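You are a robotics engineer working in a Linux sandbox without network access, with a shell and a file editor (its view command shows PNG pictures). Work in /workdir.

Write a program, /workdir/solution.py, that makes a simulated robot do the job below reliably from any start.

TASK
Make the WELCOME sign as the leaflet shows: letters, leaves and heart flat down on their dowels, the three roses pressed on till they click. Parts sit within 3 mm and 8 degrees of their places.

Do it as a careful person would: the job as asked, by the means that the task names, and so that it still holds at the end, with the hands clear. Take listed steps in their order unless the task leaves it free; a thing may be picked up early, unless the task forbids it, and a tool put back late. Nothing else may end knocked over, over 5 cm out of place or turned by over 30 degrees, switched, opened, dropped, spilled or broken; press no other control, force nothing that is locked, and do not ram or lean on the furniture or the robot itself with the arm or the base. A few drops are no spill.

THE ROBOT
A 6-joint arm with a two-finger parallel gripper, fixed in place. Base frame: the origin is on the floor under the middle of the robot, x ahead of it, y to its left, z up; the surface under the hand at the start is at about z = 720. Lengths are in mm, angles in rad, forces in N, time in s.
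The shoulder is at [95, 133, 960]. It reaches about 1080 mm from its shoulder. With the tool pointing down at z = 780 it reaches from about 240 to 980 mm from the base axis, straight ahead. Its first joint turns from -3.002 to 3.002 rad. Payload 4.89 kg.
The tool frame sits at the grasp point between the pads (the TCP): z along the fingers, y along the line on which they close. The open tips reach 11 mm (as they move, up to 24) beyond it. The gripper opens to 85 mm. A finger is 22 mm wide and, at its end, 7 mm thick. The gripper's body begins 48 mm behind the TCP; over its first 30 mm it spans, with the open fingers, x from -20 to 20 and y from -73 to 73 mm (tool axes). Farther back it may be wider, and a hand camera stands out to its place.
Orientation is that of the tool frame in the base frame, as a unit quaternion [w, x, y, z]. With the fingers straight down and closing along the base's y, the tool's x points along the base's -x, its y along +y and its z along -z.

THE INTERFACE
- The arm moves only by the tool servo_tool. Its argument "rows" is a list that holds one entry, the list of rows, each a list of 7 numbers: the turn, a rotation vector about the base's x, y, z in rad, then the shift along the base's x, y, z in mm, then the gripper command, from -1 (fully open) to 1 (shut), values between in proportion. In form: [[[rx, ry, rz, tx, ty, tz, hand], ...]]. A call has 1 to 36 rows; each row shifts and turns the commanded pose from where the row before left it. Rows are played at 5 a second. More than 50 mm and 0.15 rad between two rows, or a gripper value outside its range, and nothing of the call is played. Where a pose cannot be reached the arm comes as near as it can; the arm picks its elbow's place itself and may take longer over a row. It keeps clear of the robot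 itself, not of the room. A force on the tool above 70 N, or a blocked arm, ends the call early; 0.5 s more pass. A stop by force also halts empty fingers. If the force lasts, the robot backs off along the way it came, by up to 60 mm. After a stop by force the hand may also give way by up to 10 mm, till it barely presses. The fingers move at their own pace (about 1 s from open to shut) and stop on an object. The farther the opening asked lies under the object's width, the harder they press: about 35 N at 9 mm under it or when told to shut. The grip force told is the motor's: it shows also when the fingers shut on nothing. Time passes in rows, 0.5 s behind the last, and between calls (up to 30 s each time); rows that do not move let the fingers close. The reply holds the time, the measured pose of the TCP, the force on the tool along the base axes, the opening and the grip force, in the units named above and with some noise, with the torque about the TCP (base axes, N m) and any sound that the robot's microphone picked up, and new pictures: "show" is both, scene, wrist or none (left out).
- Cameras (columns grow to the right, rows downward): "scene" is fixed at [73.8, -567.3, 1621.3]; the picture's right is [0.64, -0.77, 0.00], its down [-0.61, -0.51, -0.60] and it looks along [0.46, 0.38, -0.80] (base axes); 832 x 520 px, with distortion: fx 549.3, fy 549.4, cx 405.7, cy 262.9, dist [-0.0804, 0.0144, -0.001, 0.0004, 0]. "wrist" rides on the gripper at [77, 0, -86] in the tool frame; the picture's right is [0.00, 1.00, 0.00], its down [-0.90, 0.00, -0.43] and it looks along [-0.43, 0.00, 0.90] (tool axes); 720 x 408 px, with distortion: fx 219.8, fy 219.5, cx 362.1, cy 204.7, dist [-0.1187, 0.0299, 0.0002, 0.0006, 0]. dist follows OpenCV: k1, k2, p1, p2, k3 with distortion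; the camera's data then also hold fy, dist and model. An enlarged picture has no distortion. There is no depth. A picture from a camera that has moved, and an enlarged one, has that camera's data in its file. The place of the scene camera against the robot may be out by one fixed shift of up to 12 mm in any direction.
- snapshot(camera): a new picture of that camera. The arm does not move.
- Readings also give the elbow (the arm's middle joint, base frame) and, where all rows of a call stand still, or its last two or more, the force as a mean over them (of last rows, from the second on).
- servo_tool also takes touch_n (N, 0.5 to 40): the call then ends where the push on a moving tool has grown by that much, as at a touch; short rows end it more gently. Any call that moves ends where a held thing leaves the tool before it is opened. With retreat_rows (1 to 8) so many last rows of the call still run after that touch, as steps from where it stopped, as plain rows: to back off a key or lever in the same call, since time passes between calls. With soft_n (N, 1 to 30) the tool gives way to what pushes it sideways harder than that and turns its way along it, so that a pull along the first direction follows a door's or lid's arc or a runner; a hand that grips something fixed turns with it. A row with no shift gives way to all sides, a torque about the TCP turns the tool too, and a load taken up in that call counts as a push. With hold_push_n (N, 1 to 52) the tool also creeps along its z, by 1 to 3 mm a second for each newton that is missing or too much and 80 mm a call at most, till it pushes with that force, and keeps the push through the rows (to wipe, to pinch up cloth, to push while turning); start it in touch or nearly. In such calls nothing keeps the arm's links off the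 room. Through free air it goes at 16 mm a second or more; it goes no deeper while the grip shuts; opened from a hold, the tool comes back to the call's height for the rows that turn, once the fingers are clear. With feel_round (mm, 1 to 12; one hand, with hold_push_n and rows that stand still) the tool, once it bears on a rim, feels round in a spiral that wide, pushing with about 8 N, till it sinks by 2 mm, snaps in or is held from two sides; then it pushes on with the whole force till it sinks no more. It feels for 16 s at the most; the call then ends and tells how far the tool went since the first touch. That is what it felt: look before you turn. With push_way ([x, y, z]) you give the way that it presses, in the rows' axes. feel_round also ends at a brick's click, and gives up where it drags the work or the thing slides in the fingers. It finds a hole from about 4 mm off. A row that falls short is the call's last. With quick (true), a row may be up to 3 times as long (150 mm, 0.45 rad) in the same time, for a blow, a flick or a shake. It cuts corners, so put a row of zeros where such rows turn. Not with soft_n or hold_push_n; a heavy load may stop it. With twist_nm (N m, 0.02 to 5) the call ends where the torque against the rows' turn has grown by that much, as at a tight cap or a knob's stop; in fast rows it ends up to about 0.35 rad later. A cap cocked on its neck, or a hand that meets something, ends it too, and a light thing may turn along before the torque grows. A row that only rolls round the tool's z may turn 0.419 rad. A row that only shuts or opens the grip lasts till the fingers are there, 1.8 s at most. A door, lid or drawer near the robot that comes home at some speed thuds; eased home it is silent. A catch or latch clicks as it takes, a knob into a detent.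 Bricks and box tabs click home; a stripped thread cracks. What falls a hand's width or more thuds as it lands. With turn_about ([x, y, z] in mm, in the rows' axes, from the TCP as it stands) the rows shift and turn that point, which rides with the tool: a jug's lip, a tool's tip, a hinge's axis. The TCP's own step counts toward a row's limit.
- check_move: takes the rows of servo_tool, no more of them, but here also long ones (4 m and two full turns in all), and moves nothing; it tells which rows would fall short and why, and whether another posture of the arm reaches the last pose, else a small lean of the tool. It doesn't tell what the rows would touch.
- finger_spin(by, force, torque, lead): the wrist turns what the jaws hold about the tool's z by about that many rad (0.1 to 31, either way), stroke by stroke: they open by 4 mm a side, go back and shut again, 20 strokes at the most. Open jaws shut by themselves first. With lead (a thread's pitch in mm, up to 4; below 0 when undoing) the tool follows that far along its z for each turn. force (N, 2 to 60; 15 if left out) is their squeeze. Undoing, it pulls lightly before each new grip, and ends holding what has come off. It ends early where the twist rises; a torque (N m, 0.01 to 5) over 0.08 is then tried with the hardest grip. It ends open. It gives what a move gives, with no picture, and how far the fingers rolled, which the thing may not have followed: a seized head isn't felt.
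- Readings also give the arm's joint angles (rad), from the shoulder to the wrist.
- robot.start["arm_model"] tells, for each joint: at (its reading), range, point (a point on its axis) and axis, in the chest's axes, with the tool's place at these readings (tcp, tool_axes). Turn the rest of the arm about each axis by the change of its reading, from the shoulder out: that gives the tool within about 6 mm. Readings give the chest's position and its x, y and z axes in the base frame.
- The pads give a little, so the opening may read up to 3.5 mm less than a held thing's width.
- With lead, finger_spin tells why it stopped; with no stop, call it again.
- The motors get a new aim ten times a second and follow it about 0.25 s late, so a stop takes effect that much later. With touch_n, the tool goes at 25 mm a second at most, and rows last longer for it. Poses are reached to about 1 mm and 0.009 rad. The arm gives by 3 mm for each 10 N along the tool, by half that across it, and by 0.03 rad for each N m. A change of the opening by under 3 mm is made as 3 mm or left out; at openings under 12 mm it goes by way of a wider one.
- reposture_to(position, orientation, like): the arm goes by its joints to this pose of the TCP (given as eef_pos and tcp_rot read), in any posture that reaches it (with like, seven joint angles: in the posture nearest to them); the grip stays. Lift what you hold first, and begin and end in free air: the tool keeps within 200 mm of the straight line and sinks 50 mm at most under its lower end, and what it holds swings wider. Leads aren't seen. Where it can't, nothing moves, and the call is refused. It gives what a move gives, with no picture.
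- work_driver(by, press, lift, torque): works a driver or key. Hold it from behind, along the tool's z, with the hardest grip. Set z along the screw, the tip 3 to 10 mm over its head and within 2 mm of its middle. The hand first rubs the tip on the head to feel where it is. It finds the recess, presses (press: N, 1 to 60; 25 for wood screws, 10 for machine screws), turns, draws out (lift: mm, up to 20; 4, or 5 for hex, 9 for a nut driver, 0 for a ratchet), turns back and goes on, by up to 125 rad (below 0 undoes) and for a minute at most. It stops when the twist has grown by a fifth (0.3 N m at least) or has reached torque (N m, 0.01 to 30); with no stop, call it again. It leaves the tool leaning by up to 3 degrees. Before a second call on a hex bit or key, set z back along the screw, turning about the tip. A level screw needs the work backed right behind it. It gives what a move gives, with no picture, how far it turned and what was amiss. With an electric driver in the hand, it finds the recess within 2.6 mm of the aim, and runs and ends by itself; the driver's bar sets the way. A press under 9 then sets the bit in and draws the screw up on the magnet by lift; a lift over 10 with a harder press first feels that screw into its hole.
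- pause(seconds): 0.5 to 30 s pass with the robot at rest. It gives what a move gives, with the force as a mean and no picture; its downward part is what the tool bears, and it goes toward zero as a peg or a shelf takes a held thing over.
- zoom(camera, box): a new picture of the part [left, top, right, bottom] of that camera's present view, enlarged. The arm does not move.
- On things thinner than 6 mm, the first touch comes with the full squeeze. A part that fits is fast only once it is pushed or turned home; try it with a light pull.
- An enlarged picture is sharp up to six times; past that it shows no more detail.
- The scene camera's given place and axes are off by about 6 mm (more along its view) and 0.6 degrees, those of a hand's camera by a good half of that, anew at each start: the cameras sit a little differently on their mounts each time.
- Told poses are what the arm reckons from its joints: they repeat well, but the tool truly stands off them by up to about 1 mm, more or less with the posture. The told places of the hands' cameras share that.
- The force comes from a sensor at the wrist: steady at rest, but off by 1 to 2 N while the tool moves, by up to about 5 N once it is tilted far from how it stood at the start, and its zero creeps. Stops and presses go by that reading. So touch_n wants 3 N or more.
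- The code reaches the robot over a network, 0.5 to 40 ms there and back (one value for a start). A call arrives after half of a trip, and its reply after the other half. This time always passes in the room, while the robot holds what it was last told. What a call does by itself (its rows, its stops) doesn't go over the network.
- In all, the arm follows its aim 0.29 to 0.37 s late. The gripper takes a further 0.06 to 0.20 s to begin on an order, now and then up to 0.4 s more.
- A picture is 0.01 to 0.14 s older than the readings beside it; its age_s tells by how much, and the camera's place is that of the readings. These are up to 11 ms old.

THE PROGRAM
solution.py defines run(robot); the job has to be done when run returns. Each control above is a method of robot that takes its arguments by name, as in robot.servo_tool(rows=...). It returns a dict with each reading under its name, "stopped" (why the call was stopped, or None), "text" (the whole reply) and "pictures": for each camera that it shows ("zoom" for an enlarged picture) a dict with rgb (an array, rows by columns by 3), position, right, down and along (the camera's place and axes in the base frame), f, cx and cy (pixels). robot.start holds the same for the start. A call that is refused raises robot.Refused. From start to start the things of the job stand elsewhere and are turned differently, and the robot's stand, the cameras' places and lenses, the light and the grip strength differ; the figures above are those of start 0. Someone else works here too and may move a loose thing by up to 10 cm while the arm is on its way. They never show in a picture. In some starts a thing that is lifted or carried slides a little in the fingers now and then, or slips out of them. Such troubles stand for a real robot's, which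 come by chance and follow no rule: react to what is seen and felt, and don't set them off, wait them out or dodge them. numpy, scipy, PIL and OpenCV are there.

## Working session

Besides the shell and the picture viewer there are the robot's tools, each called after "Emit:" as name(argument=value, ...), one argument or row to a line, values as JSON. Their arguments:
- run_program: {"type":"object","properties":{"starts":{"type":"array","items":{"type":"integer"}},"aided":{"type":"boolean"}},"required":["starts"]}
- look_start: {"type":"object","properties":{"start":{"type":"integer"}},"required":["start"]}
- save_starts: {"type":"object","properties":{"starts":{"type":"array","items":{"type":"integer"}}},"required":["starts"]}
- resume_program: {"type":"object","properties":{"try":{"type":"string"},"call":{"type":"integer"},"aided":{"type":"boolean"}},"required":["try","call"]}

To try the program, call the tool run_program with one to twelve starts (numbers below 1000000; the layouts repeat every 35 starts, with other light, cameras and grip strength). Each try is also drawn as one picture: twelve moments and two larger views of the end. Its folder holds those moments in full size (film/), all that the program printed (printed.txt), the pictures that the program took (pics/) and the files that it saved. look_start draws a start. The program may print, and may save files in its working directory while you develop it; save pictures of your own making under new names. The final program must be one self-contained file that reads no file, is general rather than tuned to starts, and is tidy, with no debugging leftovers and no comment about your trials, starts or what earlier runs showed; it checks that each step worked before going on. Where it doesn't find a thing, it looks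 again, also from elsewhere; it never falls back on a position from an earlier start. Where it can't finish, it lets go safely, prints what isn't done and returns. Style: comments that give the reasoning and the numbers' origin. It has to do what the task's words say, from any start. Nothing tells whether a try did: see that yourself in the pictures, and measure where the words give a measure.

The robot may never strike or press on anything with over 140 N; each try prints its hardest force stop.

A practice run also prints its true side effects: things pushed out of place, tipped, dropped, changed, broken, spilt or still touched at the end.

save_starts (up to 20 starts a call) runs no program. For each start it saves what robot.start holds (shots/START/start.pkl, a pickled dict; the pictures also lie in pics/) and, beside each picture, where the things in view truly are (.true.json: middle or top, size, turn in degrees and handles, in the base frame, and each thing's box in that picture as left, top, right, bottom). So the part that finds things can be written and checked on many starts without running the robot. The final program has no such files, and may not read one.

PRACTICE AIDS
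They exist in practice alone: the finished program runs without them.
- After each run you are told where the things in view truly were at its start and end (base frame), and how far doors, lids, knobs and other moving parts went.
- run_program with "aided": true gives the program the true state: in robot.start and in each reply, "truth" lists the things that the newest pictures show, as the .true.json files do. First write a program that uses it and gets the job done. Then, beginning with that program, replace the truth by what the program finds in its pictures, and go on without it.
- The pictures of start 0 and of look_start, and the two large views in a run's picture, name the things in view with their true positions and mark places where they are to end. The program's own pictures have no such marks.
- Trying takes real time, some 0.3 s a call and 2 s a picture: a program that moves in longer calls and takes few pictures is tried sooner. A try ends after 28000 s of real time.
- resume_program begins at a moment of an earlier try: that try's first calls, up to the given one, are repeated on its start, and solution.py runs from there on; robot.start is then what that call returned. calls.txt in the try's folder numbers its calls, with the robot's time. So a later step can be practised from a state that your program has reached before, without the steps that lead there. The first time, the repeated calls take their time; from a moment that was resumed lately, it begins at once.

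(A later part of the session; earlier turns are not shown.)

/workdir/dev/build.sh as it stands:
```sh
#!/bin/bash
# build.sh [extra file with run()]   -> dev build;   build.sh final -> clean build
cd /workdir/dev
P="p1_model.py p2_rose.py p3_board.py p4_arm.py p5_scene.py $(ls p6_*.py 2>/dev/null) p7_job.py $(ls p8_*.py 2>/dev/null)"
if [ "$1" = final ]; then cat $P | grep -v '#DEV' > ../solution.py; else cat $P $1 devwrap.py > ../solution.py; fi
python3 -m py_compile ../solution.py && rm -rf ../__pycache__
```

Emit:
run_program(
  starts=[70,71,72,73,74,75,76,77,78,79,80,81],
  aided=true,
)

```text
start 70: the program ran to its end; ended at 853 s after 460 calls; force stops 0; side effects: none; picture: runs/019_start70/film.png
truly, at the start (base frame, mm): round sign board middle [640.0, -65.0, 735.0], turned -90.0 degrees; wooden letter w middle [607.0, 196.0, 736.0], turned -93.0 degrees; wooden letter e middle [759.0, 260.0, 732.0], turned -176.0 degrees; wooden letter l middle [435.0, 240.0, 731.0], turned 69.0 degrees; wooden letter c middle [691.0, 324.0, 736.0], turned 8.0 degrees; wooden letter o middle [599.0, 355.0, 736.0], turned -68.0 degrees; wooden letter m middle [490.0, 389.0, 733.0], turned 112.0 degrees; wooden letter e middle [697.0, 200.0, 736.0], turned -84.0 degrees; wooden leaf middle [800.0, -319.0, 726.0], turned 95.0 degrees; wooden leaf middle [628.0, -487.0, 735.0], turned -77.0 degrees; wooden leaf middle [725.0, -542.0, 726.0], turned -170.0 degrees; wooden leaf middle [668.0, -310.0, 735.0], turned 149.0 degrees; wooden leaf middle [446.0, -380.0, 731.0], turned -171.0 degrees; wooden leaf middle [589.0, -573.0, 726.0], turned -146.0 degrees; wooden heart middle [574.0, 284.0, 735.0], turned 9.0 degrees; large rose middle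 [605.0, -390.0, 742.0], turned 0.0 degrees
truly, at the end (base frame, mm): round sign board middle [640.0, -65.0, 735.0], turned -90.0 degrees; wooden letter w middle [640.0, 73.0, 748.0], turned -90.0 degrees; wooden letter e middle [640.0, -215.0, 748.0], turned -90.0 degrees; wooden letter l middle [640.0, -19.0, 748.0], turned -90.0 degrees; wooden letter c middle [640.0, -62.0, 748.0], turned -90.0 degrees; wooden letter o middle [640.0, -112.0, 748.0], turned 90.0 degrees; wooden letter m middle [640.0, -166.0, 748.0], turned -90.0 degrees; wooden letter e middle [640.0, 21.0, 748.0], turned -90.0 degrees; wooden leaf middle [557.0, 50.0, 747.0], turned -132.0 degrees; wooden leaf middle [528.0, -5.0, 747.0], turned 78.0 degrees; wooden leaf middle [556.0, -180.0, 747.0], turned 132.0 degrees; wooden leaf middle [728.0, -177.0, 747.0], turned -115.0 degrees; wooden leaf middle [528.0, -125.0, 747.0], turned 102.0 degrees; wooden leaf middle [728.0, 47.0, 747.0], turned 114.0 degrees; wooden heart middle [528.0, -65.0, 747.0], turned -90.0 degrees; large rose middle [758.0, -65.0, 755.0], turned -89.0 degrees
real 1770 cpu 146 calls 460 pics 138 clock 853.1 done 17

start 71: the program ran to its end; ended at 945 s after 506 calls; force stops 0; side effects: none; picture: runs/019_start71/film.png
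truly, at the start (base frame, mm): round sign board middle [724.0, -169.0, 735.0], turned -90.0 degrees; wooden letter w middle [695.0, 96.0, 736.0], turned -96.0 degrees; wooden letter e middle [580.0, 90.0, 736.0], turned 14.0 degrees; wooden letter l middle [536.0, 190.0, 733.0], turned -119.0 degrees; wooden letter c middle [780.0, 136.0, 736.0], turned -59.0 degrees; wooden letter o middle [824.0, 298.0, 732.0], turned 117.0 degrees; wooden letter m middle [973.0, 150.0, 727.0], turned -127.0 degrees; wooden letter e middle [887.0, 63.0, 727.0], turned -125.0 degrees; wooden leaf middle [923.0, -427.0, 726.0], turned -76.0 degrees; wooden leaf middle [777.0, -532.0, 735.0], turned -173.0 degrees; wooden leaf middle [850.0, -536.0, 733.0], turned 107.0 degrees; wooden leaf middle [705.0, -417.0, 735.0], turned -91.0 degrees; wooden leaf middle [736.0, -589.0, 735.0], turned 55.0 degrees; wooden leaf middle [587.0, -558.0, 735.0], turned 19.0 degrees; wooden heart middle [697.0, 169.0, 735.0], turned -93.0 degrees; large rose middle [705.0, -490.0, 742.0], turned 0.0 degrees
truly, at the end (base frame, mm): round sign board middle [724.0, -169.0, 735.0], turned -90.0 degrees; wooden letter w middle [724.0, -30.0, 748.0], turned -90.0 degrees; wooden letter e middle [723.0, -82.0, 748.0], turned -90.0 degrees; wooden letter l middle [724.0, -122.0, 748.0], turned -90.0 degrees; wooden letter c middle [724.0, -166.0, 748.0], turned -89.0 degrees; wooden letter o middle [725.0, -216.0, 748.0], turned -90.0 degrees; wooden letter m middle [725.0, -269.0, 748.0], turned -90.0 degrees; wooden letter e middle [725.0, -318.0, 748.0], turned -89.0 degrees; wooden leaf middle [612.0, -109.0, 747.0], turned 78.0 degrees; wooden leaf middle [813.0, -280.0, 747.0], turned 66.0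 degrees; wooden leaf middle [612.0, -229.0, 747.0], turned -77.0 degrees; wooden leaf middle [640.0, -54.0, 747.0], turned -132.0 degrees; wooden leaf middle [642.0, -283.0, 747.0], turned -47.0 degrees; wooden heart middle [612.0, -169.0, 747.0], turned -90.0 degrees; large rose middle [842.0, -168.0, 755.0], turned -88.0 degrees; small rose middle [831.0, -226.0, 753.0], turned -37.0 degrees
real 1638 cpu 92 calls 506 pics 155 clock 944.8 done 17

start 72: the program ran to its end; ended at 819 s after 457 calls; force stops 0; side effects: none; picture: runs/019_start72/film.png
truly, at the start (base frame, mm): round sign board middle [640.0, -165.0, 735.0], turned -90.0 degrees; wooden letter w middle [598.0, 101.0, 736.0], turned -96.0 degrees; wooden letter e middle [633.0, 246.0, 736.0], turned 120.0 degrees; wooden letter l middle [523.0, 131.0, 736.0], turned 6.0 degrees; wooden letter c middle [466.0, 199.0, 736.0], turned 101.0 degrees; wooden letter o middle [516.0, 273.0, 736.0], turned 53.0 degrees; wooden letter m middle [747.0, 83.0, 734.0], turned -116.0 degrees; wooden letter e middle [764.0, 226.0, 732.0], turned 64.0 degrees; wooden leaf middle [747.0, -426.0, 733.0], turned -41.0 degrees; wooden leaf middle [548.0, -395.0, 735.0], turned -19.0 degrees; wooden leaf middle [798.0, -562.0, 726.0], turned 68.0 degrees; wooden leaf middle [602.0, -418.0, 735.0], turned -97.0 degrees; wooden leaf middle [482.0, -601.0, 732.0], turned 124.0 degrees; wooden leaf middle [480.0, -506.0, 735.0], turned 12.0 degrees; wooden heart middle [600.0, 174.0, 735.0], turned -93.0 degrees; large rose middle [601.0, -503.0, 742.0], turned 78.0 degrees
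truly, at the end (base frame, mm): round sign board middle [640.0, -165.0, 735.0], turned -90.0 degrees; wooden letter w middle [640.0, -26.0, 748.0], turned -90.0 degrees; wooden letter e middle [640.0, -79.0, 748.0], turned -89.0 degrees; wooden letter l middle [640.0, -118.0, 748.0], turned -90.0 degrees; wooden letter c middle [640.0, -162.0, 748.0], turned -90.0 degrees; wooden letter o middle [640.0, -212.0, 748.0], turned -90.0 degrees; wooden letter m middle [640.0, -266.0, 748.0], turned -90.0 degrees; wooden letter e middle [640.0, -314.0, 748.0], turned -90.0 degrees; wooden leaf middle [528.0, -106.0, 747.0], turned 78.0 degrees; wooden leaf middle [728.0, -277.0, 747.0], turned 65.0 degrees; wooden leaf middle [528.0, -225.0, 747.0], turned -78.0 degrees; wooden leaf middle [557.0, -50.0, 747.0], turned 48.0 degrees; wooden leaf middle [557.0, -280.0, 747.0], turned 133.0 degrees; wooden leaf middle [728.0, -53.0, 747.0], turned -65.0 degrees; wooden heart middle [528.0, -165.0, 747.0], turned -90.0 degrees; large rose middle [758.0, -165.0, 755.0], turned -38.0 degrees
real 1524 cpu 92 calls 457 pics 141 clock 819.1 done 17

start 73: the program ran to its end; ended at 954 s after 485 calls; force stops 0; side effects: none; picture: runs/019_start73/film.png
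truly, at the start (base frame, mm): round sign board middle [790.0, -15.0, 735.0], turned -90.0 degrees; wooden letter w middle [755.0, 237.0, 736.0], turned -95.0 degrees; wooden letter e middle [884.0, 275.0, 736.0], turned -103.0 degrees; wooden letter l middle [584.0, 328.0, 727.0], turned 21.0 degrees; wooden letter c middle [978.0, 292.0, 727.0], turned 141.0 degrees; wooden letter o middle [652.0, 217.0, 736.0], turned -9.0 degrees; wooden letter m middle [757.0, 432.0, 733.0], turned -167.0 degrees; wooden letter e middle [680.0, 359.0, 736.0], turned 1.0 degrees; wooden leaf middle [873.0, -233.0, 735.0], turned 173.0 degrees; wooden leaf middle [620.0, -334.0, 735.0], turned 109.0 degrees; wooden leaf middle [903.0, -373.0, 731.0], turned 105.0 degrees; wooden leaf middle [806.0, -275.0, 735.0], turned -131.0 degrees; wooden leaf middle [642.0, -430.0, 735.0], turned 177.0 degrees; wooden leaf middle [712.0, -529.0, 726.0], turned -127.0 degrees; wooden heart middle [756.0, 310.0, 735.0], turned -92.0 degrees; large rose middle [755.0, -340.0, 742.0], turned 0.0 degrees
truly, at the end (base frame, mm): round sign board middle [790.0, -15.0, 735.0], turned -90.0 degrees; wooden letter w middle [790.0, 123.0, 748.0], turned -90.0 degrees; wooden letter e middle [790.0, 71.0, 748.0], turned -90.0 degrees; wooden letter l middle [790.0, 31.0, 748.0], turned -89.0 degrees; wooden letter c middle [790.0, -12.0, 748.0], turned -90.0 degrees; wooden letter o middle [790.0, -62.0, 748.0], turned -90.0 degrees; wooden letter m middle [790.0, -116.0, 748.0], turned -90.0 degrees; wooden letter e middle [790.0, -165.0, 748.0], turned -90.0 degrees; wooden leaf middle [707.0, -130.0, 747.0], turned 132.0 degrees; wooden leaf middle [878.0, -127.0, 747.0], turned -115.0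 degrees; wooden leaf middle [678.0, -75.0, 747.0], turned -78.0 degrees; wooden leaf middle [708.0, 100.0, 747.0], turned 48.0 degrees; wooden leaf middle [678.0, 45.0, 747.0], turned -102.0 degrees; wooden leaf middle [878.0, 97.0, 747.0], turned 114.0 degrees; wooden heart middle [678.0, -16.0, 747.0], turned -90.0 degrees; large rose middle [908.0, -15.0, 755.0], turned -89.0 degrees
real 1938 cpu 196 calls 485 pics 147 clock 953.8 done 17

start 74: the program ran to its end; ended at 877 s after 486 calls; force stops 0; side effects: none; picture: runs/019_start74/film.png
truly, at the start (base frame, mm): round sign board middle [690.0, -15.0, 735.0], turned -90.0 degrees; wooden letter w middle [637.0, 246.0, 736.0], turned -99.0 degrees; wooden letter e middle [554.0, 419.0, 736.0], turned -93.0 degrees; wooden letter l middle [738.0, 395.0, 736.0], turned -58.0 degrees; wooden letter c middle [723.0, 254.0, 736.0], turned 118.0 degrees; wooden letter o middle [840.0, 230.0, 727.0], turned -139.0 degrees; wooden letter m middle [954.0, 355.0, 727.0], turned 63.0 degrees; wooden letter e middle [560.0, 235.0, 736.0], turned 139.0 degrees; wooden leaf middle [741.0, -237.0, 735.0], turned -12.0 degrees; wooden leaf middle [485.0, -304.0, 731.0], turned -169.0 degrees; wooden leaf middle [611.0, -399.0, 735.0], turned 136.0 degrees; wooden leaf middle [645.0, -262.0, 735.0], turned -92.0 degrees; wooden leaf middle [583.0, -262.0, 735.0], turned -46.0 degrees; wooden leaf middle [485.0, -418.0, 731.0], turned -161.0 degrees; wooden heart middle [643.0, 318.0, 735.0], turned -96.0 degrees; large rose middle [644.0, -335.0, 742.0], turned -1.0 degrees
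truly, at the end (base frame, mm): round sign board middle [690.0, -15.0, 735.0], turned -90.0 degrees; wooden letter w middle [690.0, 124.0, 748.0], turned -90.0 degrees; wooden letter e middle [690.0, 71.0, 748.0], turned -90.0 degrees; wooden letter l middle [690.0, 31.0, 748.0], turned -89.0 degrees; wooden letter c middle [690.0, -12.0, 748.0], turned -90.0 degrees; wooden letter o middle [690.0, -62.0, 748.0], turned 90.0 degrees; wooden letter m middle [690.0, -115.0, 748.0], turned -90.0 degrees; wooden letter e middle [689.0, -164.0, 748.0], turned -90.0 degrees; wooden leaf middle [778.0, 97.0, 747.0], turned 114.0 degrees; wooden leaf middle [578.0, 46.0, 747.0], turned 78.0 degrees; wooden leaf middle [607.0, -130.0, 747.0], turned -48.0 degrees; wooden leaf middle [778.0, -127.0, 747.0], turned 66.0 degrees; wooden leaf middle [607.0, 100.0, 747.0], turned 48.0 degrees; wooden leaf middle [577.0, -75.0, 747.0], turned 102.0 degrees; wooden heart middle [578.0, -15.0, 747.0], turned -90.0 degrees; large rose middle [808.0, -15.0, 755.0], turned -89.0 degrees
real 1642 cpu 105 calls 486 pics 146 clock 876.5 done 17

start 75: the program ran to its end; ended at 872 s after 461 calls; force stops 0; side effects: none; picture: runs/019_start75/film.png
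truly, at the start (base frame, mm): round sign board middle [714.0, -61.0, 735.0], turned -89.0 degrees; wooden letter w middle [705.0, 187.0, 736.0], turned -95.0 degrees; wooden letter e middle [542.0, 199.0, 727.0], turned 3.0 degrees; wooden letter l middle [943.0, 330.0, 727.0], turned 84.0 degrees; wooden letter c middle [900.0, 184.0, 727.0], turned 136.0 degrees; wooden letter o middle [786.0, 364.0, 736.0], turned -121.0 degrees; wooden letter m middle [661.0, 374.0, 735.0], turned 138.0 degrees; wooden letter e middle [778.0, 193.0, 736.0], turned 98.0 degrees; wooden leaf middle [784.0, -288.0, 735.0], turned 154.0 degrees; wooden leaf middle [586.0, -568.0, 726.0], turned -87.0 degrees; wooden leaf middle [661.0, -470.0, 735.0], turned -177.0 degrees; wooden leaf middle [689.0, -321.0, 735.0], turned -110.0 degrees; wooden leaf middle [602.0, -420.0, 735.0], turned -86.0 degrees; wooden leaf middle [559.0, -345.0, 732.0], turned -101.0 degrees; wooden heart middle [706.0, 260.0, 735.0], turned -92.0 degrees; large rose middle [705.0, -390.0, 742.0], turned 0.0 degrees
truly, at the end (base frame, mm): round sign board middle [714.0, -61.0, 735.0], turned -89.0 degrees; wooden letter w middle [711.0, 77.0, 748.0], turned -89.0 degrees; wooden letter e middle [711.0, 25.0, 748.0], turned -89.0 degrees; wooden letter l middle [713.0, -15.0, 748.0], turned -88.0 degrees; wooden letter c middle [714.0, -59.0, 748.0], turned -89.0 degrees; wooden letter o middle [714.0, -108.0, 748.0], turned 92.0 degrees; wooden letter m middle [716.0, -162.0, 748.0], turned -89.0 degrees; wooden letter e middle [716.0, -211.0, 748.0], turned -89.0 degrees; wooden leaf middle [628.0, 51.0, 747.0], turned -131.0 degrees; wooden leaf middle [799.0, 53.0, 747.0], turned 116.0 degrees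; wooden leaf middle [600.0, -3.0, 747.0], turned 79.0 degrees; wooden leaf middle [633.0, -178.0, 747.0], turned 133.0 degrees; wooden leaf middle [804.0, -171.0, 747.0], turned 67.0 degrees; wooden leaf middle [604.0, -124.0, 747.0], turned 103.0 degrees; wooden heart middle [601.0, -64.0, 747.0], turned -89.0 degrees; large rose middle [832.0, -59.0, 755.0], turned -89.0 degrees
real 1684 cpu 140 calls 461 pics 138 clock 871.9 done 17

start 76: the program ran to its end; ended at 824 s after 444 calls; force stops 0; side effects: none; picture: runs/019_start76/film.png
truly, at the start (base frame, mm): round sign board middle [740.0, -115.0, 735.0], turned -90.0 degrees; wooden letter w middle [751.0, 151.0, 736.0], turned 110.0 degrees; wooden letter e middle [572.0, 255.0, 736.0], turned -68.0 degrees; wooden letter l middle [679.0, 113.0, 736.0], turned -111.0 degrees; wooden letter c middle [918.0, 236.0, 727.0], turned 5.0 degrees; wooden letter o middle [581.0, 129.0, 736.0], turned 115.0 degrees; wooden letter m middle [694.0, 289.0, 736.0], turned 110.0 degrees; wooden letter e middle [782.0, 304.0, 736.0], turned 8.0 degrees; wooden leaf middle [838.0, -374.0, 735.0], turned -153.0 degrees; wooden leaf middle [841.0, -449.0, 735.0], turned 134.0 degrees; wooden leaf middle [783.0, -530.0, 735.0], turned 91.0 degrees; wooden leaf middle [705.0, -367.0, 735.0], turned -91.0 degrees; wooden leaf middle [852.0, -532.0, 733.0], turned -178.0 degrees; wooden leaf middle [535.0, -436.0, 726.0], turned -72.0 degrees; wooden heart middle [691.0, 214.0, 735.0], turned -84.0 degrees; large rose middle [705.0, -440.0, 742.0], turned 0.0 degrees
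truly, at the end (base frame, mm): round sign board middle [740.0, -115.0, 735.0], turned -90.0 degrees; wooden letter e middle [740.0, -264.0, 748.0], turned -90.0 degrees; wooden letter l middle [740.0, -69.0, 748.0], turned -90.0 degrees; wooden letter c middle [740.0, -113.0, 748.0], turned -90.0 degrees; wooden letter o middle [740.0, -161.0, 748.0], turned -90.0 degrees; wooden letter m middle [740.0, -216.0, 748.0], turned -90.0 degrees; wooden letter e middle [740.0, -29.0, 748.0], turned -90.0 degrees; wooden leaf middle [657.0, -230.0, 747.0], turned -48.0 degrees; wooden leaf middle [657.0, 0.0, 747.0], turned -132.0 degrees; wooden leaf middle [828.0, -228.0, 747.0], turned 66.0 degrees; wooden leaf middle [628.0, -175.0, 747.0], turned 101.0 degrees; wooden leaf middle [627.0, -55.0, 747.0], turned 78.0 degrees; wooden heart middle [627.0, -115.0, 747.0], turned -90.0 degrees; large rose middle [858.0, -115.0, 755.0], turned -90.0 degrees; small rose middle [846.0, -173.0, 753.0], turned 12.0 degrees; small rose middle [846.0, -57.0, 753.0], turned 116.0 degrees
real 1462 cpu 89 calls 444 pics 135 clock 823.4 done 17

start 77: the program ran to its end; ended at 1072 s after 512 calls; force stops 0; side effects: none; picture: runs/019_start77/film.png
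truly, at the start (base frame, mm): round sign board middle [790.0, -65.0, 735.0], turned -90.0 degrees; wooden letter w middle [755.0, 187.0, 736.0], turned -95.0 degrees; wooden letter e middle [895.0, 343.0, 736.0], turned -2.0 degrees; wooden letter l middle [647.0, 281.0, 736.0], turned 55.0 degrees; wooden letter c middle [670.0, 387.0, 732.0], turned -95.0 degrees; wooden letter o middle [611.0, 171.0, 735.0], turned -40.0 degrees; wooden letter m middle [790.0, 381.0, 733.0], turned -88.0 degrees; wooden letter e middle [887.0, 219.0, 736.0], turned 35.0 degrees; wooden leaf middle [876.0, -293.0, 735.0], turned -18.0 degrees; wooden leaf middle [938.0, -388.0, 726.0], turned 4.0 degrees; wooden leaf middle [842.0, -406.0, 735.0], turned -123.0 degrees; wooden leaf middle [755.0, -317.0, 735.0], turned -91.0 degrees; wooden leaf middle [739.0, -533.0, 726.0], turned -18.0 degrees; wooden leaf middle [631.0, -396.0, 735.0], turned -76.0 degrees; wooden heart middle [756.0, 260.0, 735.0], turned -92.0 degrees; large rose middle [755.0, -390.0, 742.0], turned 0.0 degrees
truly, at the end (base frame, mm): round sign board middle [790.0, -65.0, 735.0], turned -90.0 degrees; wooden letter w middle [790.0, 74.0, 748.0], turned -90.0 degrees; wooden letter e middle [790.0, 21.0, 748.0], turned -90.0 degrees; wooden letter l middle [790.0, -19.0, 748.0], turned -90.0 degrees; wooden letter c middle [790.0, -63.0, 748.0], turned -90.0 degrees; wooden letter o middle [790.0, -112.0, 748.0], turned 90.0 degrees; wooden letter m middle [790.0, -166.0, 748.0], turned -90.0 degrees; wooden letter e middle [791.0, -215.0, 748.0], turned -90.0 degrees; wooden leaf middle [878.0, -177.0, 747.0], turned 66.0 degrees; wooden leaf middle [678.0, -124.0, 747.0], turned -78.0 degrees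; wooden leaf middle [707.0, 51.0, 747.0], turned 48.0 degrees; wooden leaf middle [878.0, 47.0, 747.0], turned 113.0 degrees; wooden leaf middle [678.0, -5.0, 747.0], turned 78.0 degrees; wooden leaf middle [707.0, -179.0, 747.0], turned 132.0 degrees; wooden heart middle [678.0, -66.0, 747.0], turned -90.0 degrees; large rose middle [908.0, -65.0, 755.0], turned -90.0 degrees
real 2245 cpu 351 calls 512 pics 161 clock 1071.9 done 17

start 78: the program ran to its end; ended at 922 s after 479 calls; force stops 0; side effects: none; picture: runs/019_start78/film.png
truly, at the start (base frame, mm): round sign board middle [727.0, -53.0, 735.0], turned -90.0 degrees; wooden letter w middle [722.0, 188.0, 736.0], turned 74.0 degrees; wooden letter e middle [982.0, 279.0, 727.0], turned -46.0 degrees; wooden letter l middle [662.0, 393.0, 733.0], turned -50.0 degrees; wooden letter c middle [603.0, 257.0, 736.0], turned 123.0 degrees; wooden letter o middle [615.0, 187.0, 736.0], turned -89.0 degrees; wooden letter m middle [825.0, 276.0, 736.0], turned -24.0 degrees; wooden letter e middle [746.0, 382.0, 733.0], turned -2.0 degrees; wooden leaf middle [792.0, -294.0, 735.0], turned -114.0 degrees; wooden leaf middle [553.0, -308.0, 732.0], turned -138.0 degrees; wooden leaf middle [907.0, -389.0, 726.0], turned 87.0 degrees; wooden leaf middle [705.0, -317.0, 735.0], turned -91.0 degrees; wooden leaf middle [660.0, -479.0, 735.0], turned -150.0 degrees; wooden leaf middle [580.0, -573.0, 726.0], turned -83.0 degrees; wooden heart middle [719.0, 264.0, 735.0], turned -173.0 degrees; large rose middle [755.0, -363.0, 742.0], turned 89.0 degrees
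truly, at the end (base frame, mm): round sign board middle [727.0, -53.0, 735.0], turned -90.0 degrees; wooden letter w middle [727.0, 85.0, 748.0], turned -90.0 degrees; wooden letter e middle [728.0, -203.0, 748.0], turned -90.0 degrees; wooden letter l middle [727.0, -7.0, 748.0], turned -89.0 degrees; wooden letter c middle [727.0, -50.0, 748.0], turned -90.0 degrees; wooden letter o middle [727.0, -100.0, 748.0], turned 90.0 degrees; wooden letter m middle [728.0, -154.0, 748.0], turned -89.0 degrees; wooden letter e middle [727.0, 33.0, 748.0], turned -90.0 degrees; wooden leaf middle [644.0, -168.0, 747.0], turned 132.0 degrees; wooden leaf middle [615.0, 6.0, 747.0], turned 78.0 degrees; wooden leaf middle [615.0, -114.0, 747.0], turned -78.0 degrees; wooden leaf middle [645.0, 62.0, 747.0], turned 48.0 degrees; wooden leaf middle [815.0, -164.0, 747.0], turned 66.0 degrees; wooden heart middle [616.0, -53.0, 747.0], turned -90.0 degrees; large rose middle [845.0, -53.0, 755.0], turned 12.0 degrees; small rose middle [833.0, 5.0, 753.0], turned 170.0 degrees
real 1780 cpu 160 calls 479 pics 147 clock 922.1 done 17

start 79: the program ran to its end; ended at 878 s after 474 calls; force stops 0; side effects: none; picture: runs/019_start79/film.png
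truly, at the start (base frame, mm): round sign board middle [619.0, -203.0, 735.0], turned -91.0 degrees; wooden letter w middle [605.0, 37.0, 736.0], turned -95.0 degrees; wooden letter e middle [448.0, 139.0, 732.0], turned 172.0 degrees; wooden letter l middle [643.0, 205.0, 736.0], turned -46.0 degrees; wooden letter c middle [825.0, 82.0, 727.0], turned 134.0 degrees; wooden letter o middle [526.0, 96.0, 736.0], turned 133.0 degrees; wooden letter m middle [539.0, 237.0, 733.0], turned -121.0 degrees; wooden letter e middle [734.0, 142.0, 736.0], turned -16.0 degrees; wooden leaf middle [759.0, -459.0, 735.0], turned -44.0 degrees; wooden leaf middle [481.0, -620.0, 733.0], turned -94.0 degrees; wooden leaf middle [742.0, -547.0, 735.0], turned 98.0 degrees; wooden leaf middle [625.0, -462.0, 735.0], turned -90.0 degrees; wooden leaf middle [571.0, -704.0, 726.0], turned 110.0 degrees; wooden leaf middle [436.0, -551.0, 726.0], turned -36.0 degrees; wooden heart middle [662.0, 121.0, 735.0], turned -82.0 degrees; large rose middle [649.0, -535.0, 742.0], turned -173.0 degrees
truly, at the end (base frame, mm): round sign board middle [618.0, -203.0, 735.0], turned -91.0 degrees; wooden letter w middle [620.0, -64.0, 748.0], turned -91.0 degrees; wooden letter e middle [616.0, -352.0, 748.0], turned -91.0 degrees; wooden letter l middle [619.0, -156.0, 748.0], turned -91.0 degrees; wooden letter c middle [618.0, -200.0, 748.0], turned -91.0 degrees; wooden letter o middle [618.0, -249.0, 748.0], turned -91.0 degrees; wooden letter m middle [617.0, -303.0, 748.0], turned -91.0 degrees; wooden letter e middle [620.0, -117.0, 748.0], turned -91.0 degrees; wooden leaf middle [708.0, -91.0, 747.0], turned 114.0 degrees; wooden leaf middle [505.0, -260.0, 747.0], turned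 101.0 degrees; wooden leaf middle [533.0, -316.0, 747.0], turned -49.0 degrees; wooden leaf middle [705.0, -315.0, 747.0], turned 65.0 degrees; wooden leaf middle [538.0, -86.0, 747.0], turned -133.0 degrees; wooden leaf middle [507.0, -141.0, 747.0], turned 77.0 degrees; wooden heart middle [507.0, -201.0, 747.0], turned -91.0 degrees; large rose middle [736.0, -204.0, 755.0], turned 115.0 degrees
real 1723 cpu 150 calls 474 pics 147 clock 878.2 done 17

start 80: the program ran to its end; ended at 850 s after 462 calls; force stops 0; side effects: none; picture: runs/019_start80/film.png
truly, at the start (base frame, mm): round sign board middle [687.0, -153.0, 735.0], turned -91.0 degrees; wooden letter w middle [655.0, 87.0, 736.0], turned -95.0 degrees; wooden letter e middle [520.0, 218.0, 736.0], turned 64.0 degrees; wooden letter l middle [482.0, 146.0, 727.0], turned -34.0 degrees; wooden letter c middle [897.0, 110.0, 727.0], turned -96.0 degrees; wooden letter o middle [769.0, 186.0, 736.0], turned 27.0 degrees; wooden letter m middle [627.0, 269.0, 736.0], turned -126.0 degrees; wooden letter e middle [822.0, 287.0, 727.0], turned -103.0 degrees; wooden leaf middle [825.0, -452.0, 726.0], turned 61.0 degrees; wooden leaf middle [619.0, -651.0, 726.0], turned 148.0 degrees; wooden leaf middle [717.0, -672.0, 726.0], turned 109.0 degrees; wooden leaf middle [672.0, -411.0, 735.0], turned 67.0 degrees; wooden leaf middle [548.0, -392.0, 735.0], turned 153.0 degrees; wooden leaf middle [497.0, -618.0, 726.0], turned 136.0 degrees; wooden heart middle [648.0, 169.0, 735.0], turned -148.0 degrees; large rose middle [659.0, -486.0, 742.0], turned 1.0 degrees
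truly, at the end (base frame, mm): round sign board middle [687.0, -153.0, 735.0], turned -90.0 degrees; wooden letter w middle [689.0, -15.0, 748.0], turned -90.0 degrees; wooden letter e middle [688.0, -67.0, 748.0], turned -90.0 degrees; wooden letter l middle [687.0, -107.0, 748.0], turned -90.0 degrees; wooden letter c middle [687.0, -151.0, 748.0], turned -90.0 degrees; wooden letter o middle [687.0, -200.0, 748.0], turned -90.0 degrees; wooden letter m middle [687.0, -254.0, 748.0], turned -91.0 degrees; wooden letter e middle [687.0, -303.0, 748.0], turned -90.0 degrees; wooden leaf middle [575.0, -212.0, 747.0], turned -78.0 degrees; wooden leaf middle [776.0, -42.0, 747.0], turned -66.0 degrees; wooden leaf middle [576.0, -92.0, 747.0], turned -103.0 degrees; wooden leaf middle [605.0, -37.0, 747.0], turned -132.0 degrees; wooden leaf middle [774.0, -265.0, 747.0], turned -115.0 degrees; wooden leaf middle [603.0, -268.0, 747.0], turned -48.0 degrees; wooden heart middle [575.0, -152.0, 747.0], turned -90.0 degrees; large rose middle [805.0, -154.0, 755.0], turned -90.0 degrees
real 1665 cpu 155 calls 462 pics 141 clock 850.0 done 17

start 81: the program ran to its end; ended at 931 s after 464 calls; force stops 0; side effects: none; picture: runs/019_start81/film.png
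truly, at the start (base frame, mm): round sign board middle [790.0, -15.0, 735.0], turned -90.0 degrees; wooden letter w middle [755.0, 237.0, 736.0], turned -95.0 degrees; wooden letter e middle [889.0, 411.0, 736.0], turned 30.0 degrees; wooden letter l middle [820.0, 363.0, 736.0], turned 12.0 degrees; wooden letter c middle [764.0, 451.0, 727.0], turned -73.0 degrees; wooden letter o middle [626.0, 375.0, 736.0], turned -25.0 degrees; wooden letter m middle [755.0, 383.0, 736.0], turned -93.0 degrees; wooden letter e middle [879.0, 211.0, 736.0], turned -65.0 degrees; wooden leaf middle [897.0, -238.0, 735.0], turned 4.0 degrees; wooden leaf middle [966.0, -344.0, 726.0], turned -176.0 degrees; wooden leaf middle [621.0, -466.0, 731.0], turned -137.0 degrees; wooden leaf middle [755.0, -267.0, 735.0], turned -91.0 degrees; wooden leaf middle [889.0, -430.0, 735.0], turned -95.0 degrees; wooden leaf middle [749.0, -495.0, 726.0], turned 121.0 degrees; wooden heart middle [756.0, 310.0, 735.0], turned -92.0 degrees; large rose middle [792.0, -333.0, 742.0], turned -1.0 degrees
truly, at the end (base frame, mm): round sign board middle [790.0, -15.0, 735.0], turned -90.0 degrees; wooden letter w middle [789.0, 124.0, 748.0], turned -90.0 degrees; wooden letter e middle [790.0, -164.0, 748.0], turned -90.0 degrees; wooden letter l middle [789.0, 32.0, 748.0], turned -90.0 degrees; wooden letter c middle [790.0, -12.0, 748.0], turned -90.0 degrees; wooden letter o middle [790.0, -61.0, 748.0], turned 90.0 degrees; wooden letter m middle [790.0, -115.0, 748.0], turned -90.0 degrees; wooden letter e middle [790.0, 71.0, 748.0], turned -90.0 degrees; wooden leaf middle [707.0, -131.0, 747.0], turned -48.0 degrees; wooden leaf middle [678.0, 46.0, 747.0], turned 78.0 degrees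; wooden leaf middle [707.0, 101.0, 747.0], turned 48.0 degrees; wooden leaf middle [877.0, 98.0, 747.0], turned 114.0 degrees; wooden leaf middle [678.0, -75.0, 747.0], turned 102.0 degrees; wooden leaf middle [878.0, -126.0, 747.0], turned -115.0 degrees; wooden heart middle [678.0, -15.0, 747.0], turned -90.0 degrees; large rose middle [908.0, -15.0, 755.0], turned -89.0 degrees
real 1846 cpu 174 calls 464 pics 143 clock 930.8 done 17
```

```bash
cd /workdir/dev; ./build.sh final; cat brief.py | head -30; python3 brief.py 019 2>&1 | cut -c1-190 | head -150
```

```text
import sys,re,glob
# prints only what is out of the ordinary in a run's log
for d in sorted(glob.glob('/workdir/runs/'+sys.argv[1]+'*')):
    print('==',d.split('/')[-1]); last=None; shown=True; hs=[]
    for l in open(d+'/log.txt'):
        l=l.rstrip(); odd=True
        m=re.match(r'(\S.*?) +n\d+ at.*plan ([\d.]+).*share ([\d.]+)/([\d.]+) shift ([\d.]+) grip (-?[\d.]+)',l)
        if m:
            last=l; shown=False; odd=float(m[2])>5 or float(m[4])<.7 or float(m[3])<1.15 or float(m[5])>2 or abs(float(m[6]))>2
            if odd: print(l[:170]); shown=True
            continue
        m=re.match(r' +held n\d+ share ([\d.]+) d \[(.*?)\] \[(.*?)\] \| board n\d+ \[(.*?)\] \[(.*?)\]',l)
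        if m:
            f=lambda s:[float(x) for x in s.split()]
            odd=float(m[1])<.65 or max(map(abs,f(m[2])))>2.2 or max(map(abs,f(m[3])))>5 or min(f(m[4])[:2])<.55 or max(map(abs,f(m[5])))>2.5
        m=re.match(r' +lower n\d+ h (-?[\d.]+)',l)
        if m: odd=not -2<float(m[1])<3.2
        m=re.match(r' +sits (\d+) n\d+ share ([\d.]+) \[(.*?)\]',l)
        if m: odd=float(m[2])<.62 or max(abs(float(x)) for x in m[3].split())>2.5
        if re.match(r' +press h|calibration|   \[call \d+ heard: \[.heard: snap.\]|\| board',l): odd=l.startswith('| board') and min(float(x) for x in l.split('[')[1].split(']')[0].split()[:2])<.55
        m=re.match(r' +pressed h (\S+) \[(.*?)\]',l)
        if m: hs.append(m[2].split()[2]); odd=False
        if odd:
            if not shown and last and not l.startswith(('Not done','The sign')): print(last[:150]); shown=True
            print(l[:190].replace('np.float64',''))
    print('   press forces',hs)
== 019_start70
survey 17 [('rose', (1.17)), ('er E', (1.13))] mats 2 leaflet True
letter L   n90 at [436. 243. 725.] tilt 17 plan 3.5 hold 1.7 lean 7 w 52 share 1.34/0.71 shift 0.3 grip 0.7 f 30 [-0.05  0.57  0.48]
     held n96 share 0.94 d [ 1.1  0.6 -3.3] [ 4.8  1.5 -0.9] | board n97 [0.94 0.96 0.87] [0.3 0.3 0.2] [0.1 0.  0. ]
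     first h 6.1
letter M   n157 at [490. 388. 726.] tilt 11 plan 0.2 hold 0.0 lean 11 w 52 share 1.36/0.95 shift 0.1 grip 0.2 f 29 [-0.08  0.21  0.61]
   unravel n182 [760. 260. 732.] [('letter E', 1.24)] -> letter E 1.24 (array([759.9, 260.3, 731.8]), 18)
letter E   n185 at [757. 260. 725.] tilt 21 plan 0.3 hold 0.0 lean 18 w 52 share 1.24/0.89 shift 0.3 grip 0.2 f 28 [ 0.58 -0.26 -0.36]
| board n195 [0.89 0.48 0.78] [-0.4 -0.2  0. ] [ 0.1 -0.  -0. ]
leaf       n251 at [ 801. -319.  720.] tilt 0 plan 0.0 hold 0.0 lean 0 w 25 share 1.41/0.91 shift 0.1 grip -0.2 f 28 [ 0.33 -0.17  0.64]
     first h 7.6
The sign is made.
   press forces ['9.22', '9.17', '9.33']
== 019_start71
survey 17 [] mats 2 leaflet True
letter L   n90 at [537. 189. 725.] tilt 13 plan 2.8 hold 1.7 lean 17 w 52 share 1.40/1.00 shift 0.2 grip 0.3 f 31 [-0.03  0.55  0.76]
   unravel n115 [780. 136. 736.] [('letter C', 1.36)] -> letter C 1.36 (array([780. , 136.3, 736. ]), 0)
letter O   n140 at [824. 296. 725.] tilt 12 plan 0.2 hold 0.0 lean 11 w 52 share 1.27/0.93 shift 0.1 grip -0.1 f 31 [-0.92  1.34  0.71]
   unravel n165 [973. 150. 727.] [('letter M', 1.29)] -> letter M 1.29 (array([972.9, 149.8, 726.9]), 0)
letter M   n168 at [973. 150. 720.] tilt 0 plan 1.1 hold 0.8 lean 9 w 52 share 1.29/0.83 shift 0.1 grip -9.5 f 0 [-0.18 -0.2  -0.5 ]
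Trying again: the fingers closed on something else
   recover at [977.4 156.2 788.8] opening 61.3 51.5 fallen False
   not there any more: letter M 177 [972.77 149.69 726.86]
   unravel n186 [1038.  118.  727.] [('letter M', 1.34)] -> letter M 1.34 (array([1037.3,  117.7,  727.1]), 1)
letter M   n189 at [1037.  118.  720.] tilt 0 plan 11.0 hold 2.0 lean 27 w 50 share 1.34/0.94 shift 0.3 grip -0.1 f 28 [0.07 0.31 0.97]
     risk 34.01486420056297
     set aside [791. 117. 754.] 6.3 left 0 lean 28
   unravel n206 [795. 116. 736.] [('letter M', 1.4)] -> letter M 1.4 (array([795.1, 116.5, 735.8]), 0)
letter M   n209 at [795. 116. 729.] tilt 0 plan 0.0 hold 0.0 lean 0 w 52 share 1.40/0.94 shift 0.1 grip 0.3 f 30 [-0.19  0.93  0.12]
   unravel n234 [887.  62. 727.] [('letter E', 1.32)] -> letter E 1.32 (array([886.8,  62.4, 727. ]), 0)
leaf       n372 at [ 847. -536.  727.] tilt 34 plan 9.5 hold 5.1 lean 36 w 25 share 1.35/0.92 shift 0.7 grip -0.1 f 28 [-1.98  2.24  0.36]
     held n379 share 0.90 d [-0.6 -0.1 -0.1] [-1.1  2.3 -6. ] | board n380 [0.91 0.93 0.92] [ 0.  -0.4 -0.1] [ 0.  -0.1 -0. ]
The sign is made.
   press forces ['8.86', '7.18']
== 019_start72
survey 17 [('rose', (1.19)), ('er C', (1.24)), ('er E', (1.21)), ('er M', (1.11))] mats 2 leaflet True
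letter W   n46 at [598. 101. 728.] tilt 0 plan 0.0 hold 0.0 lean 0 w 47 share 1.39/0.99 shift 0.3 grip 0.5 f 30 [-0.67  0.12  1.7 ]
   unravel n71 [632. 246. 735.] [('letter E', 1.26)] -> letter E 1.26 (array([632.5, 246.2, 735.3]), 1)
letter L   n96 at [523. 131. 728.] tilt 0 plan 1.5 hold 0.0 lean 0 w 52 share 1.33/0.93 shift 0.4 grip 0.3 f 29 [-0.43 -0.67  0.88]
     held n102 share 0.82 d [ 0.2 -0.  -2.7] [-0.3  3.   0.4] | board n103 [0.95 0.96 0.75] [-0.  -0.1  0. ] [ 0.  0. -0.]
letter O   n140 at [516. 274. 729.] tilt 0 plan 0.0 hold 0.0 lean 0 w 52 share 1.35/0.98 shift 0.3 grip 0.1 f 30 [-0.21  0.04  0.86]
   unravel n165 [747.  83. 733.] [('letter M', 1.32)] -> letter M 1.32 (array([747.7,  82.8, 733.6]), 12)
heart      n344 at [600. 174. 729.] tilt 0 plan 0.0 hold 0.0 lean 0 w 40 share 1.42/0.95 shift 0.3 grip -0.5 f 27 [-0.32 -0.59  0.61]
     first h 8.8
The sign is made.
   press forces ['8.92', '9.43']
== 019_start73
survey 17 [('leaf', (1.22))] mats 2 leaflet True
letter W   n46 at [756. 236. 729.] tilt 0 plan 0.0 hold 0.0 lean 0 w 47 share 1.39/0.98 shift 0.4 grip 0.5 f 28 [0.71 0.25 0.05]
   unravel n71 [884. 275. 736.] [('letter E', 1.18)] -> letter E 1.19 (array([884.1, 274.2, 735.9]), 0)
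letter O   n141 at [652. 217. 730.] tilt 0 plan 0.0 hold 0.0 lean 0 w 52 share 1.37/0.93 shift 0.2 grip 0.1 f 29 [0.42 0.35 0.31]
   unravel n166 [757. 432. 733.] [('letter M', 1.25)] -> letter M 1.25 (array([757.2, 432.2, 733.7]), 12)
leaf       n257 at [ 806. -275.  729.] tilt 0 plan 0.0 hold 0.0 lean 0 w 25 share 1.37/0.94 shift 0.2 grip -0.1 f 28 [0.29 0.03 0.47]
leaf       n279 at [ 642. -430.  729.] tilt 0 plan 0.0 hold 0.0 lean 0 w 25 share 1.43/0.00 shift 0.0 Trying again: the leaf is no longer where it was
   recover at [ 641.9 -429.8  800.8] opening 34.0 24.9 fallen False
   unravel n291 [ 872. -233.  735.] [('leaf', 1.37)] -> leaf 1.37 (array([ 872.6, -233.7,  735.2]), 1)
leaf       n295 at [ 873. -234.  729.] tilt 1 plan 0.0 hold 0.0 lean 1 w 25 share 1.37/0.97 shift 0.2 grip -0.1 f 27 [ 0.23  0.57 -0.05]
   not there any more: leaf 315 [ 641.82 -429.76  735.14]
leaf       n342 at [ 900. -373.  726.] tilt 28 plan 5.7 hold 4.6 lean 30 w 25 share 1.36/0.91 shift 0.1 grip 0.3 f 27 [2.06 0.89 0.98]
     held n349 share 0.90 d [ 0.2  1.4 -1.6] [ 5.9  1.7 -7. ] | board n350 [0.92 0.95 0.9 ] [-0.4 -0.3 -0.1] [-0.1 -0.1  0.1]
The sign is made.
   press forces ['8.06', '9.69', '8.22']
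== 019_start74
survey 17 [] mats 2 leaflet True
letter M   n156 at [955. 355. 720.] tilt 0 plan 1.9 hold 1.3 lean 18 w 52 share 1.27/0.88 shift 0.2 grip -9.6 f 0 [-0.47 -0.61 -0.11]
Trying again: the fingers closed on something else
   recover at [940.4 325.5 788.4] opening 60.9 51.7 fallen False
   not there any more: letter M 165 [954.67 354.96 727.06]
   unravel n173 [1036.  346.  727.] [('letter M', 1.37)] -> letter M 1.37 (array([1036. ,  346.1,  727.1]), 0)
letter M   n176 at [1035.  346.  720.] tilt 0 plan 43.3 hold 11.5 lean 46 w 72 share 1.37/0.89 shift 0.5 grip 0.0 f 23 [-1.92 -0.58  0.47]
     risk 25.09577716489721
     set aside [745. 362. 760.] 7.5 left 10 lean 36
   unravel n194 [745. 359. 736.] [('letter M', 1.38)] -> letter M 1.38 (array([745.5, 359. , 736. ]), 0)
The sign is made.
   press forces ['8.89', '10.6']
== 019_start75
survey 17 [] mats 2 leaflet True
letter W   n46 at [705. 187. 729.] tilt 0 plan 0.0 hold 0.0 lean 0 w 47 share 1.40/1.00 shift 0.5 grip 0.4 f 36 [-0.24  0.7  -0.22]
   unravel n71 [541. 199. 731.] [('letter E', 1.17)] -> letter E 1.17 (array([541.9, 199.4, 727.2]), 1)
letter C   n118 at [900. 184. 720.] tilt 0 plan 0.0 hold 0.0 lean 0 w 52 share 1.25/0.98 shift 0.1 grip -0.3 f 34 [-0.38  1.35  0.34]
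     held n124 share 0.91 d [-0.1 -0.5 -2.5] [-0.2 -1.5 -0.1] | board n125 [0.95 0.94 0.9 ] [-0.1 -0.2  0.1] [-0.   0.   0.1]
letter M   n162 at [661. 372. 729.] tilt 14 plan 0.5 hold 0.3 lean 14 w 52 share 1.35/0.98 shift 0.2 grip 0.3 f 36 [-0.47  1.07  1.21]
     held n169 share 0.88 d [-1.9  0.2 -3.9] [-0.   8.3  0.1] | board n170 [0.94 0.95 0.81] [ 0.1 -0.2  0. ] [-0.1  0.  -0. ]
letter E   n185 at [778. 194. 729.] tilt 0 plan 0.0 hold 0.0 lean 0 w 52 share 1.30/0.84 shift 0.2 grip 0.3 f 35 [-0.61  0.96  0.25]
     first h 12.6
     lower n199 h 12.6 [ 0.35 -0.19] [-0.4  1.3  0.5] [-0.18, -0.05, 0.01] 0
     first h 8.4
     lower n203 h 8.4 [0.42 0.99] [-0.5  1.2  0.7] [-0.16, -0.04, 0.0] 0
   [call 204 stopped: stopped in row 10: it sank and bears again, or is held from two sides; the commanded pose is now the measured one]
     felt h -0.8 [-0.7, -2.2, -9.2] [-0.64  0.95  6.5 ]
leaf       n303 at [ 661. -470.  729.] tilt 0 plan 0.0 hold 0.0 lean 0 w 25 share 1.36/0.97 shift 0.3 grip -0.2 f 33 [-0.59  1.52  0.74]
     held n309 share 0.83 d [ 0.6  0.4 -3.7] [0.  0.  2.5] | board n310 [0.89 0.92 0.69] [-0.4 -0.4 -0.1] [-0.1 -0.   0.1]
leaf       n325 at [ 563. -346.  727.] tilt 33 plan 2.4 hold 1.7 lean 27 w 25 share 1.45/0.95 shift 0.5 grip 0.5 f 35 [-0.99  1.08 -0.18]
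     held n332 share 0.79 d [ 0.4  0.3 -3.3] [3.8 0.2 0.5] | board n333 [0.89 0.94 0.56] [-0.4  0.1 -0. ] [-0.   0.1  0. ]
large rose n370 at [ 705. -390.  729.] tilt 0 plan 0.0 hold 0.0 lean 0 w 48 share 1.48/0.99 shift 0.2 grip -1.0 f 39 [-0.11  1.41 -0.28]
     held n376 share 0.97 d [ 0.4  0.5 -2.3] [ 2.  -0.8  4.1] | board n377 [0.96 0.73 0.  ] [-0.5  0.3  0.1] [0.  0.  0.4]
The sign is made.
   press forces ['11.49', '11.26']
== 019_start76
survey 17 [] mats 2 leaflet True
large rose n356 at [ 706. -440.  729.] tilt 0 plan 0.0 hold 0.0 lean 0 w 48 share 1.48/1.00 shift 0.2 grip -0.9 f 37 [0.05 0.83 0.21]
     first h 7.1
The sign is made.
   press forces ['10.29', '0.1']
== 019_start77
survey 17 [('er O', (1.2))] mats 2 leaflet True
letter W   n46 at [755. 186. 729.] tilt 0 plan 0.0 hold 0.0 lean 0 w 47 share 1.37/0.98 shift 0.6 grip 0.3 f 31 [-0.15  0.16  0.64]
| board n56 [0.93 0.52 0.53] [-0.1  0.3 -0.2] [0.1 0.1 0.1]
   unravel n71 [896. 343. 736.] [('letter E', 1.16)] -> letter E 1.17 (array([895.5, 343.1, 736.2]), 1)
letter L   n96 at [647. 282. 729.] tilt 0 plan 1.5 hold 0.0 lean 0 w 52 share 1.32/0.92 shift 0.4 grip 0.2 f 30 [-0.43 -0.28  0.19]
   unravel n121 [670. 387. 732.] [('letter C', 1.19)] -> letter C 1.19 (array([670. , 386.8, 732.1]), 15)
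letter O   n146 at [614. 171. 729.] tilt 19 plan 0.3 hold 0.0 lean 19 w 52 share 1.39/0.99 shift 0.2 grip 0.1 f 32 [-0.47 -1.52  1.26]
   unravel n172 [790. 381. 733.] [('letter M', 1.24)] -> letter M 1.24 (array([790.2, 380.6, 733.4]), 16)
letter M   n175 at [790. 379. 726.] tilt 15 plan 0.3 hold 0.0 lean 16 w 52 share 1.24/0.94 shift 0.1 grip 0.2 f 29 [-0.76 -0.61  0.33]
     first h 8.7
   unravel n202 [888. 219. 736.] [('letter E', 1.28)] -> letter E 1.28 (array([887.3, 219.4, 736. ]), 1)
letter E   n205 at [887. 220. 729.] tilt 1 plan 0.0 hold 0.0 lean 1 w 52 share 1.28/0.77 shift 0.2 grip 0.2 f 29 [-0.12 -0.21  1.15]
   [call 209 stopped: stopped in row 8: the held thing left the tool; the commanded pose is now the measured one]
Trying again: stopped in row 8: the held thing left the tool; the commanded pose is now the measured one
   recover at [885.1 217.1 791.7] opening 41.9 52.0 fallen True
   unravel n222 [886. 218. 736.] [('letter E', 1.22)] -> letter E 1.22 (array([886. , 217.7, 735.9]), 0)
letter E   n225 at [886. 218. 729.] tilt 0 plan 0.0 hold 0.0 lean 0 w 52 share 1.22/0.75 shift 0.2 grip 0.2 f 29 [ 0.14 -0.64  0.55]
| board n235 [0.91 0.5  0.78] [-0.2 -0.1 -0.1] [ 0.  0. -0.]
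leaf       n248 at [ 738. -533.  720.] tilt 0 plan 0.0 hold 0.0 lean 0 w 25 share 1.46/0.94 shift 0.3 grip -9.9 f 0 [ 0.03 -0.64  0.57]
Trying again: the fingers closed on something else
   recover at [ 738.4 -533.4  790.6] opening 34.4 52.0 fallen False
   unravel n263 [ 755. -317.  735.] [('leaf', 1.38)] -> leaf 1.38 (array([ 755.5, -317.2,  735. ]), 0)
leaf       n289 at [ 877. -293.  729.] tilt 0 plan 0.0 hold 0.0 lean 0 w 25 share 1.36/0.97 shift 0.3 grip -0.2 f 29 [-0.13 -0.61  0.56]
   not there any more: leaf 309 [ 738.48 -532.95  725.78]
small rose n479 at [ 999. -463.  720.] tilt 0 plan 10.0 hold 2.4 lean 46 w 38 share 1.40/1.00 shift 0.3 grip 0.0 f 28 [-1.26 -3.56  1.68]
     held n486 share 1.00 d [-0.6  0.3  0.7] [-0.1 -0.4  5.3] | board n487 [0.93 0.83 0.  ] [ 0.1  0.8 -0.1] [ 0.1  0.  -0.2]
The sign is made.
   press forces ['14.11']
== 019_start78
survey 17 [] mats 2 leaflet True
letter W   n46 at [721. 188. 729.] tilt 0 plan 0.0 hold 0.0 lean 0 w 47 share 1.35/0.98 shift 0.4 grip 0.4 f 29 [ 0.72 -0.53  1.1 ]
   unravel n72 [745. 382. 733.] [('letter E', 1.2)] -> letter E 1.2 (array([745.1, 381.7, 732.7]), 14)
letter E   n75 at [746. 380. 726.] tilt 15 plan 1.4 hold 1.3 lean 9 w 52 share 1.20/0.77 shift 0.6 grip 0.6 f 29 [-0.46  0.81  0.84]
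     held n81 share 0.80 d [-0.2 -1.5 -3.2] [-5.5  0.1  0.2] | board n82 [0.93 0.95 0.85] [-0.5 -0.2  0.1] [ 0.1 -0.  -0. ]
   unravel n100 [662. 393. 732.] [('letter L', 1.26)] -> letter L 1.26 (array([662.5, 392.4, 732.4]), 23)
letter L   n103 at [665. 390. 726.] tilt 24 plan 3.2 hold 1.3 lean 23 w 52 share 1.26/0.76 shift 0.8 grip 1.0 f 31 [0.1  1.56 1.01]
     held n109 share 0.82 d [ 0.6  1.  -3.2] [ 5.4  0.8 -0.5] | board n110 [0.95 0.96 0.62] [0.1 0.3 0. ] [-0.1  0.1 -0. ]
     first h 7.6
     lower n117 h 7.5 [0.11 0.21] [0.5 0.4 1.8] [-0.06, 0.02, 0.04] 0
letter E   n196 at [982. 279. 720.] tilt 0 plan 2.9 hold 2.2 lean 19 w 52 share 1.25/0.79 shift 0.5 grip 0.6 f 30 [0.7  0.05 2.13]
     held n202 share 0.87 d [-0.3 -0.8 -4.3] [-1.3 -0.8  0.1] | board n203 [0.86 0.87 0.63] [ 0.3 -0.5  0.3] [ 0.1 -0.1  0.1]
leaf       n285 at [ 791. -294.  729.] tilt 0 plan 0.0 hold 0.0 lean 0 w 25 share 1.42/0.98 shift 0.5 grip -0.2 f 26 [0.19 0.54 1.14]
leaf       n307 at [ 555. -307.  726.] tilt 17 plan 0.3 hold 0.0 lean 17 w 25 share 1.43/0.00 shift 0.0 Trying again: the leaf is no longer where it was
   recover at [ 533.8 -306.   795.5] opening 34.4 24.8 fallen False
   not there any more: leaf 312 [ 553.1  -307.38  731.99]
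```

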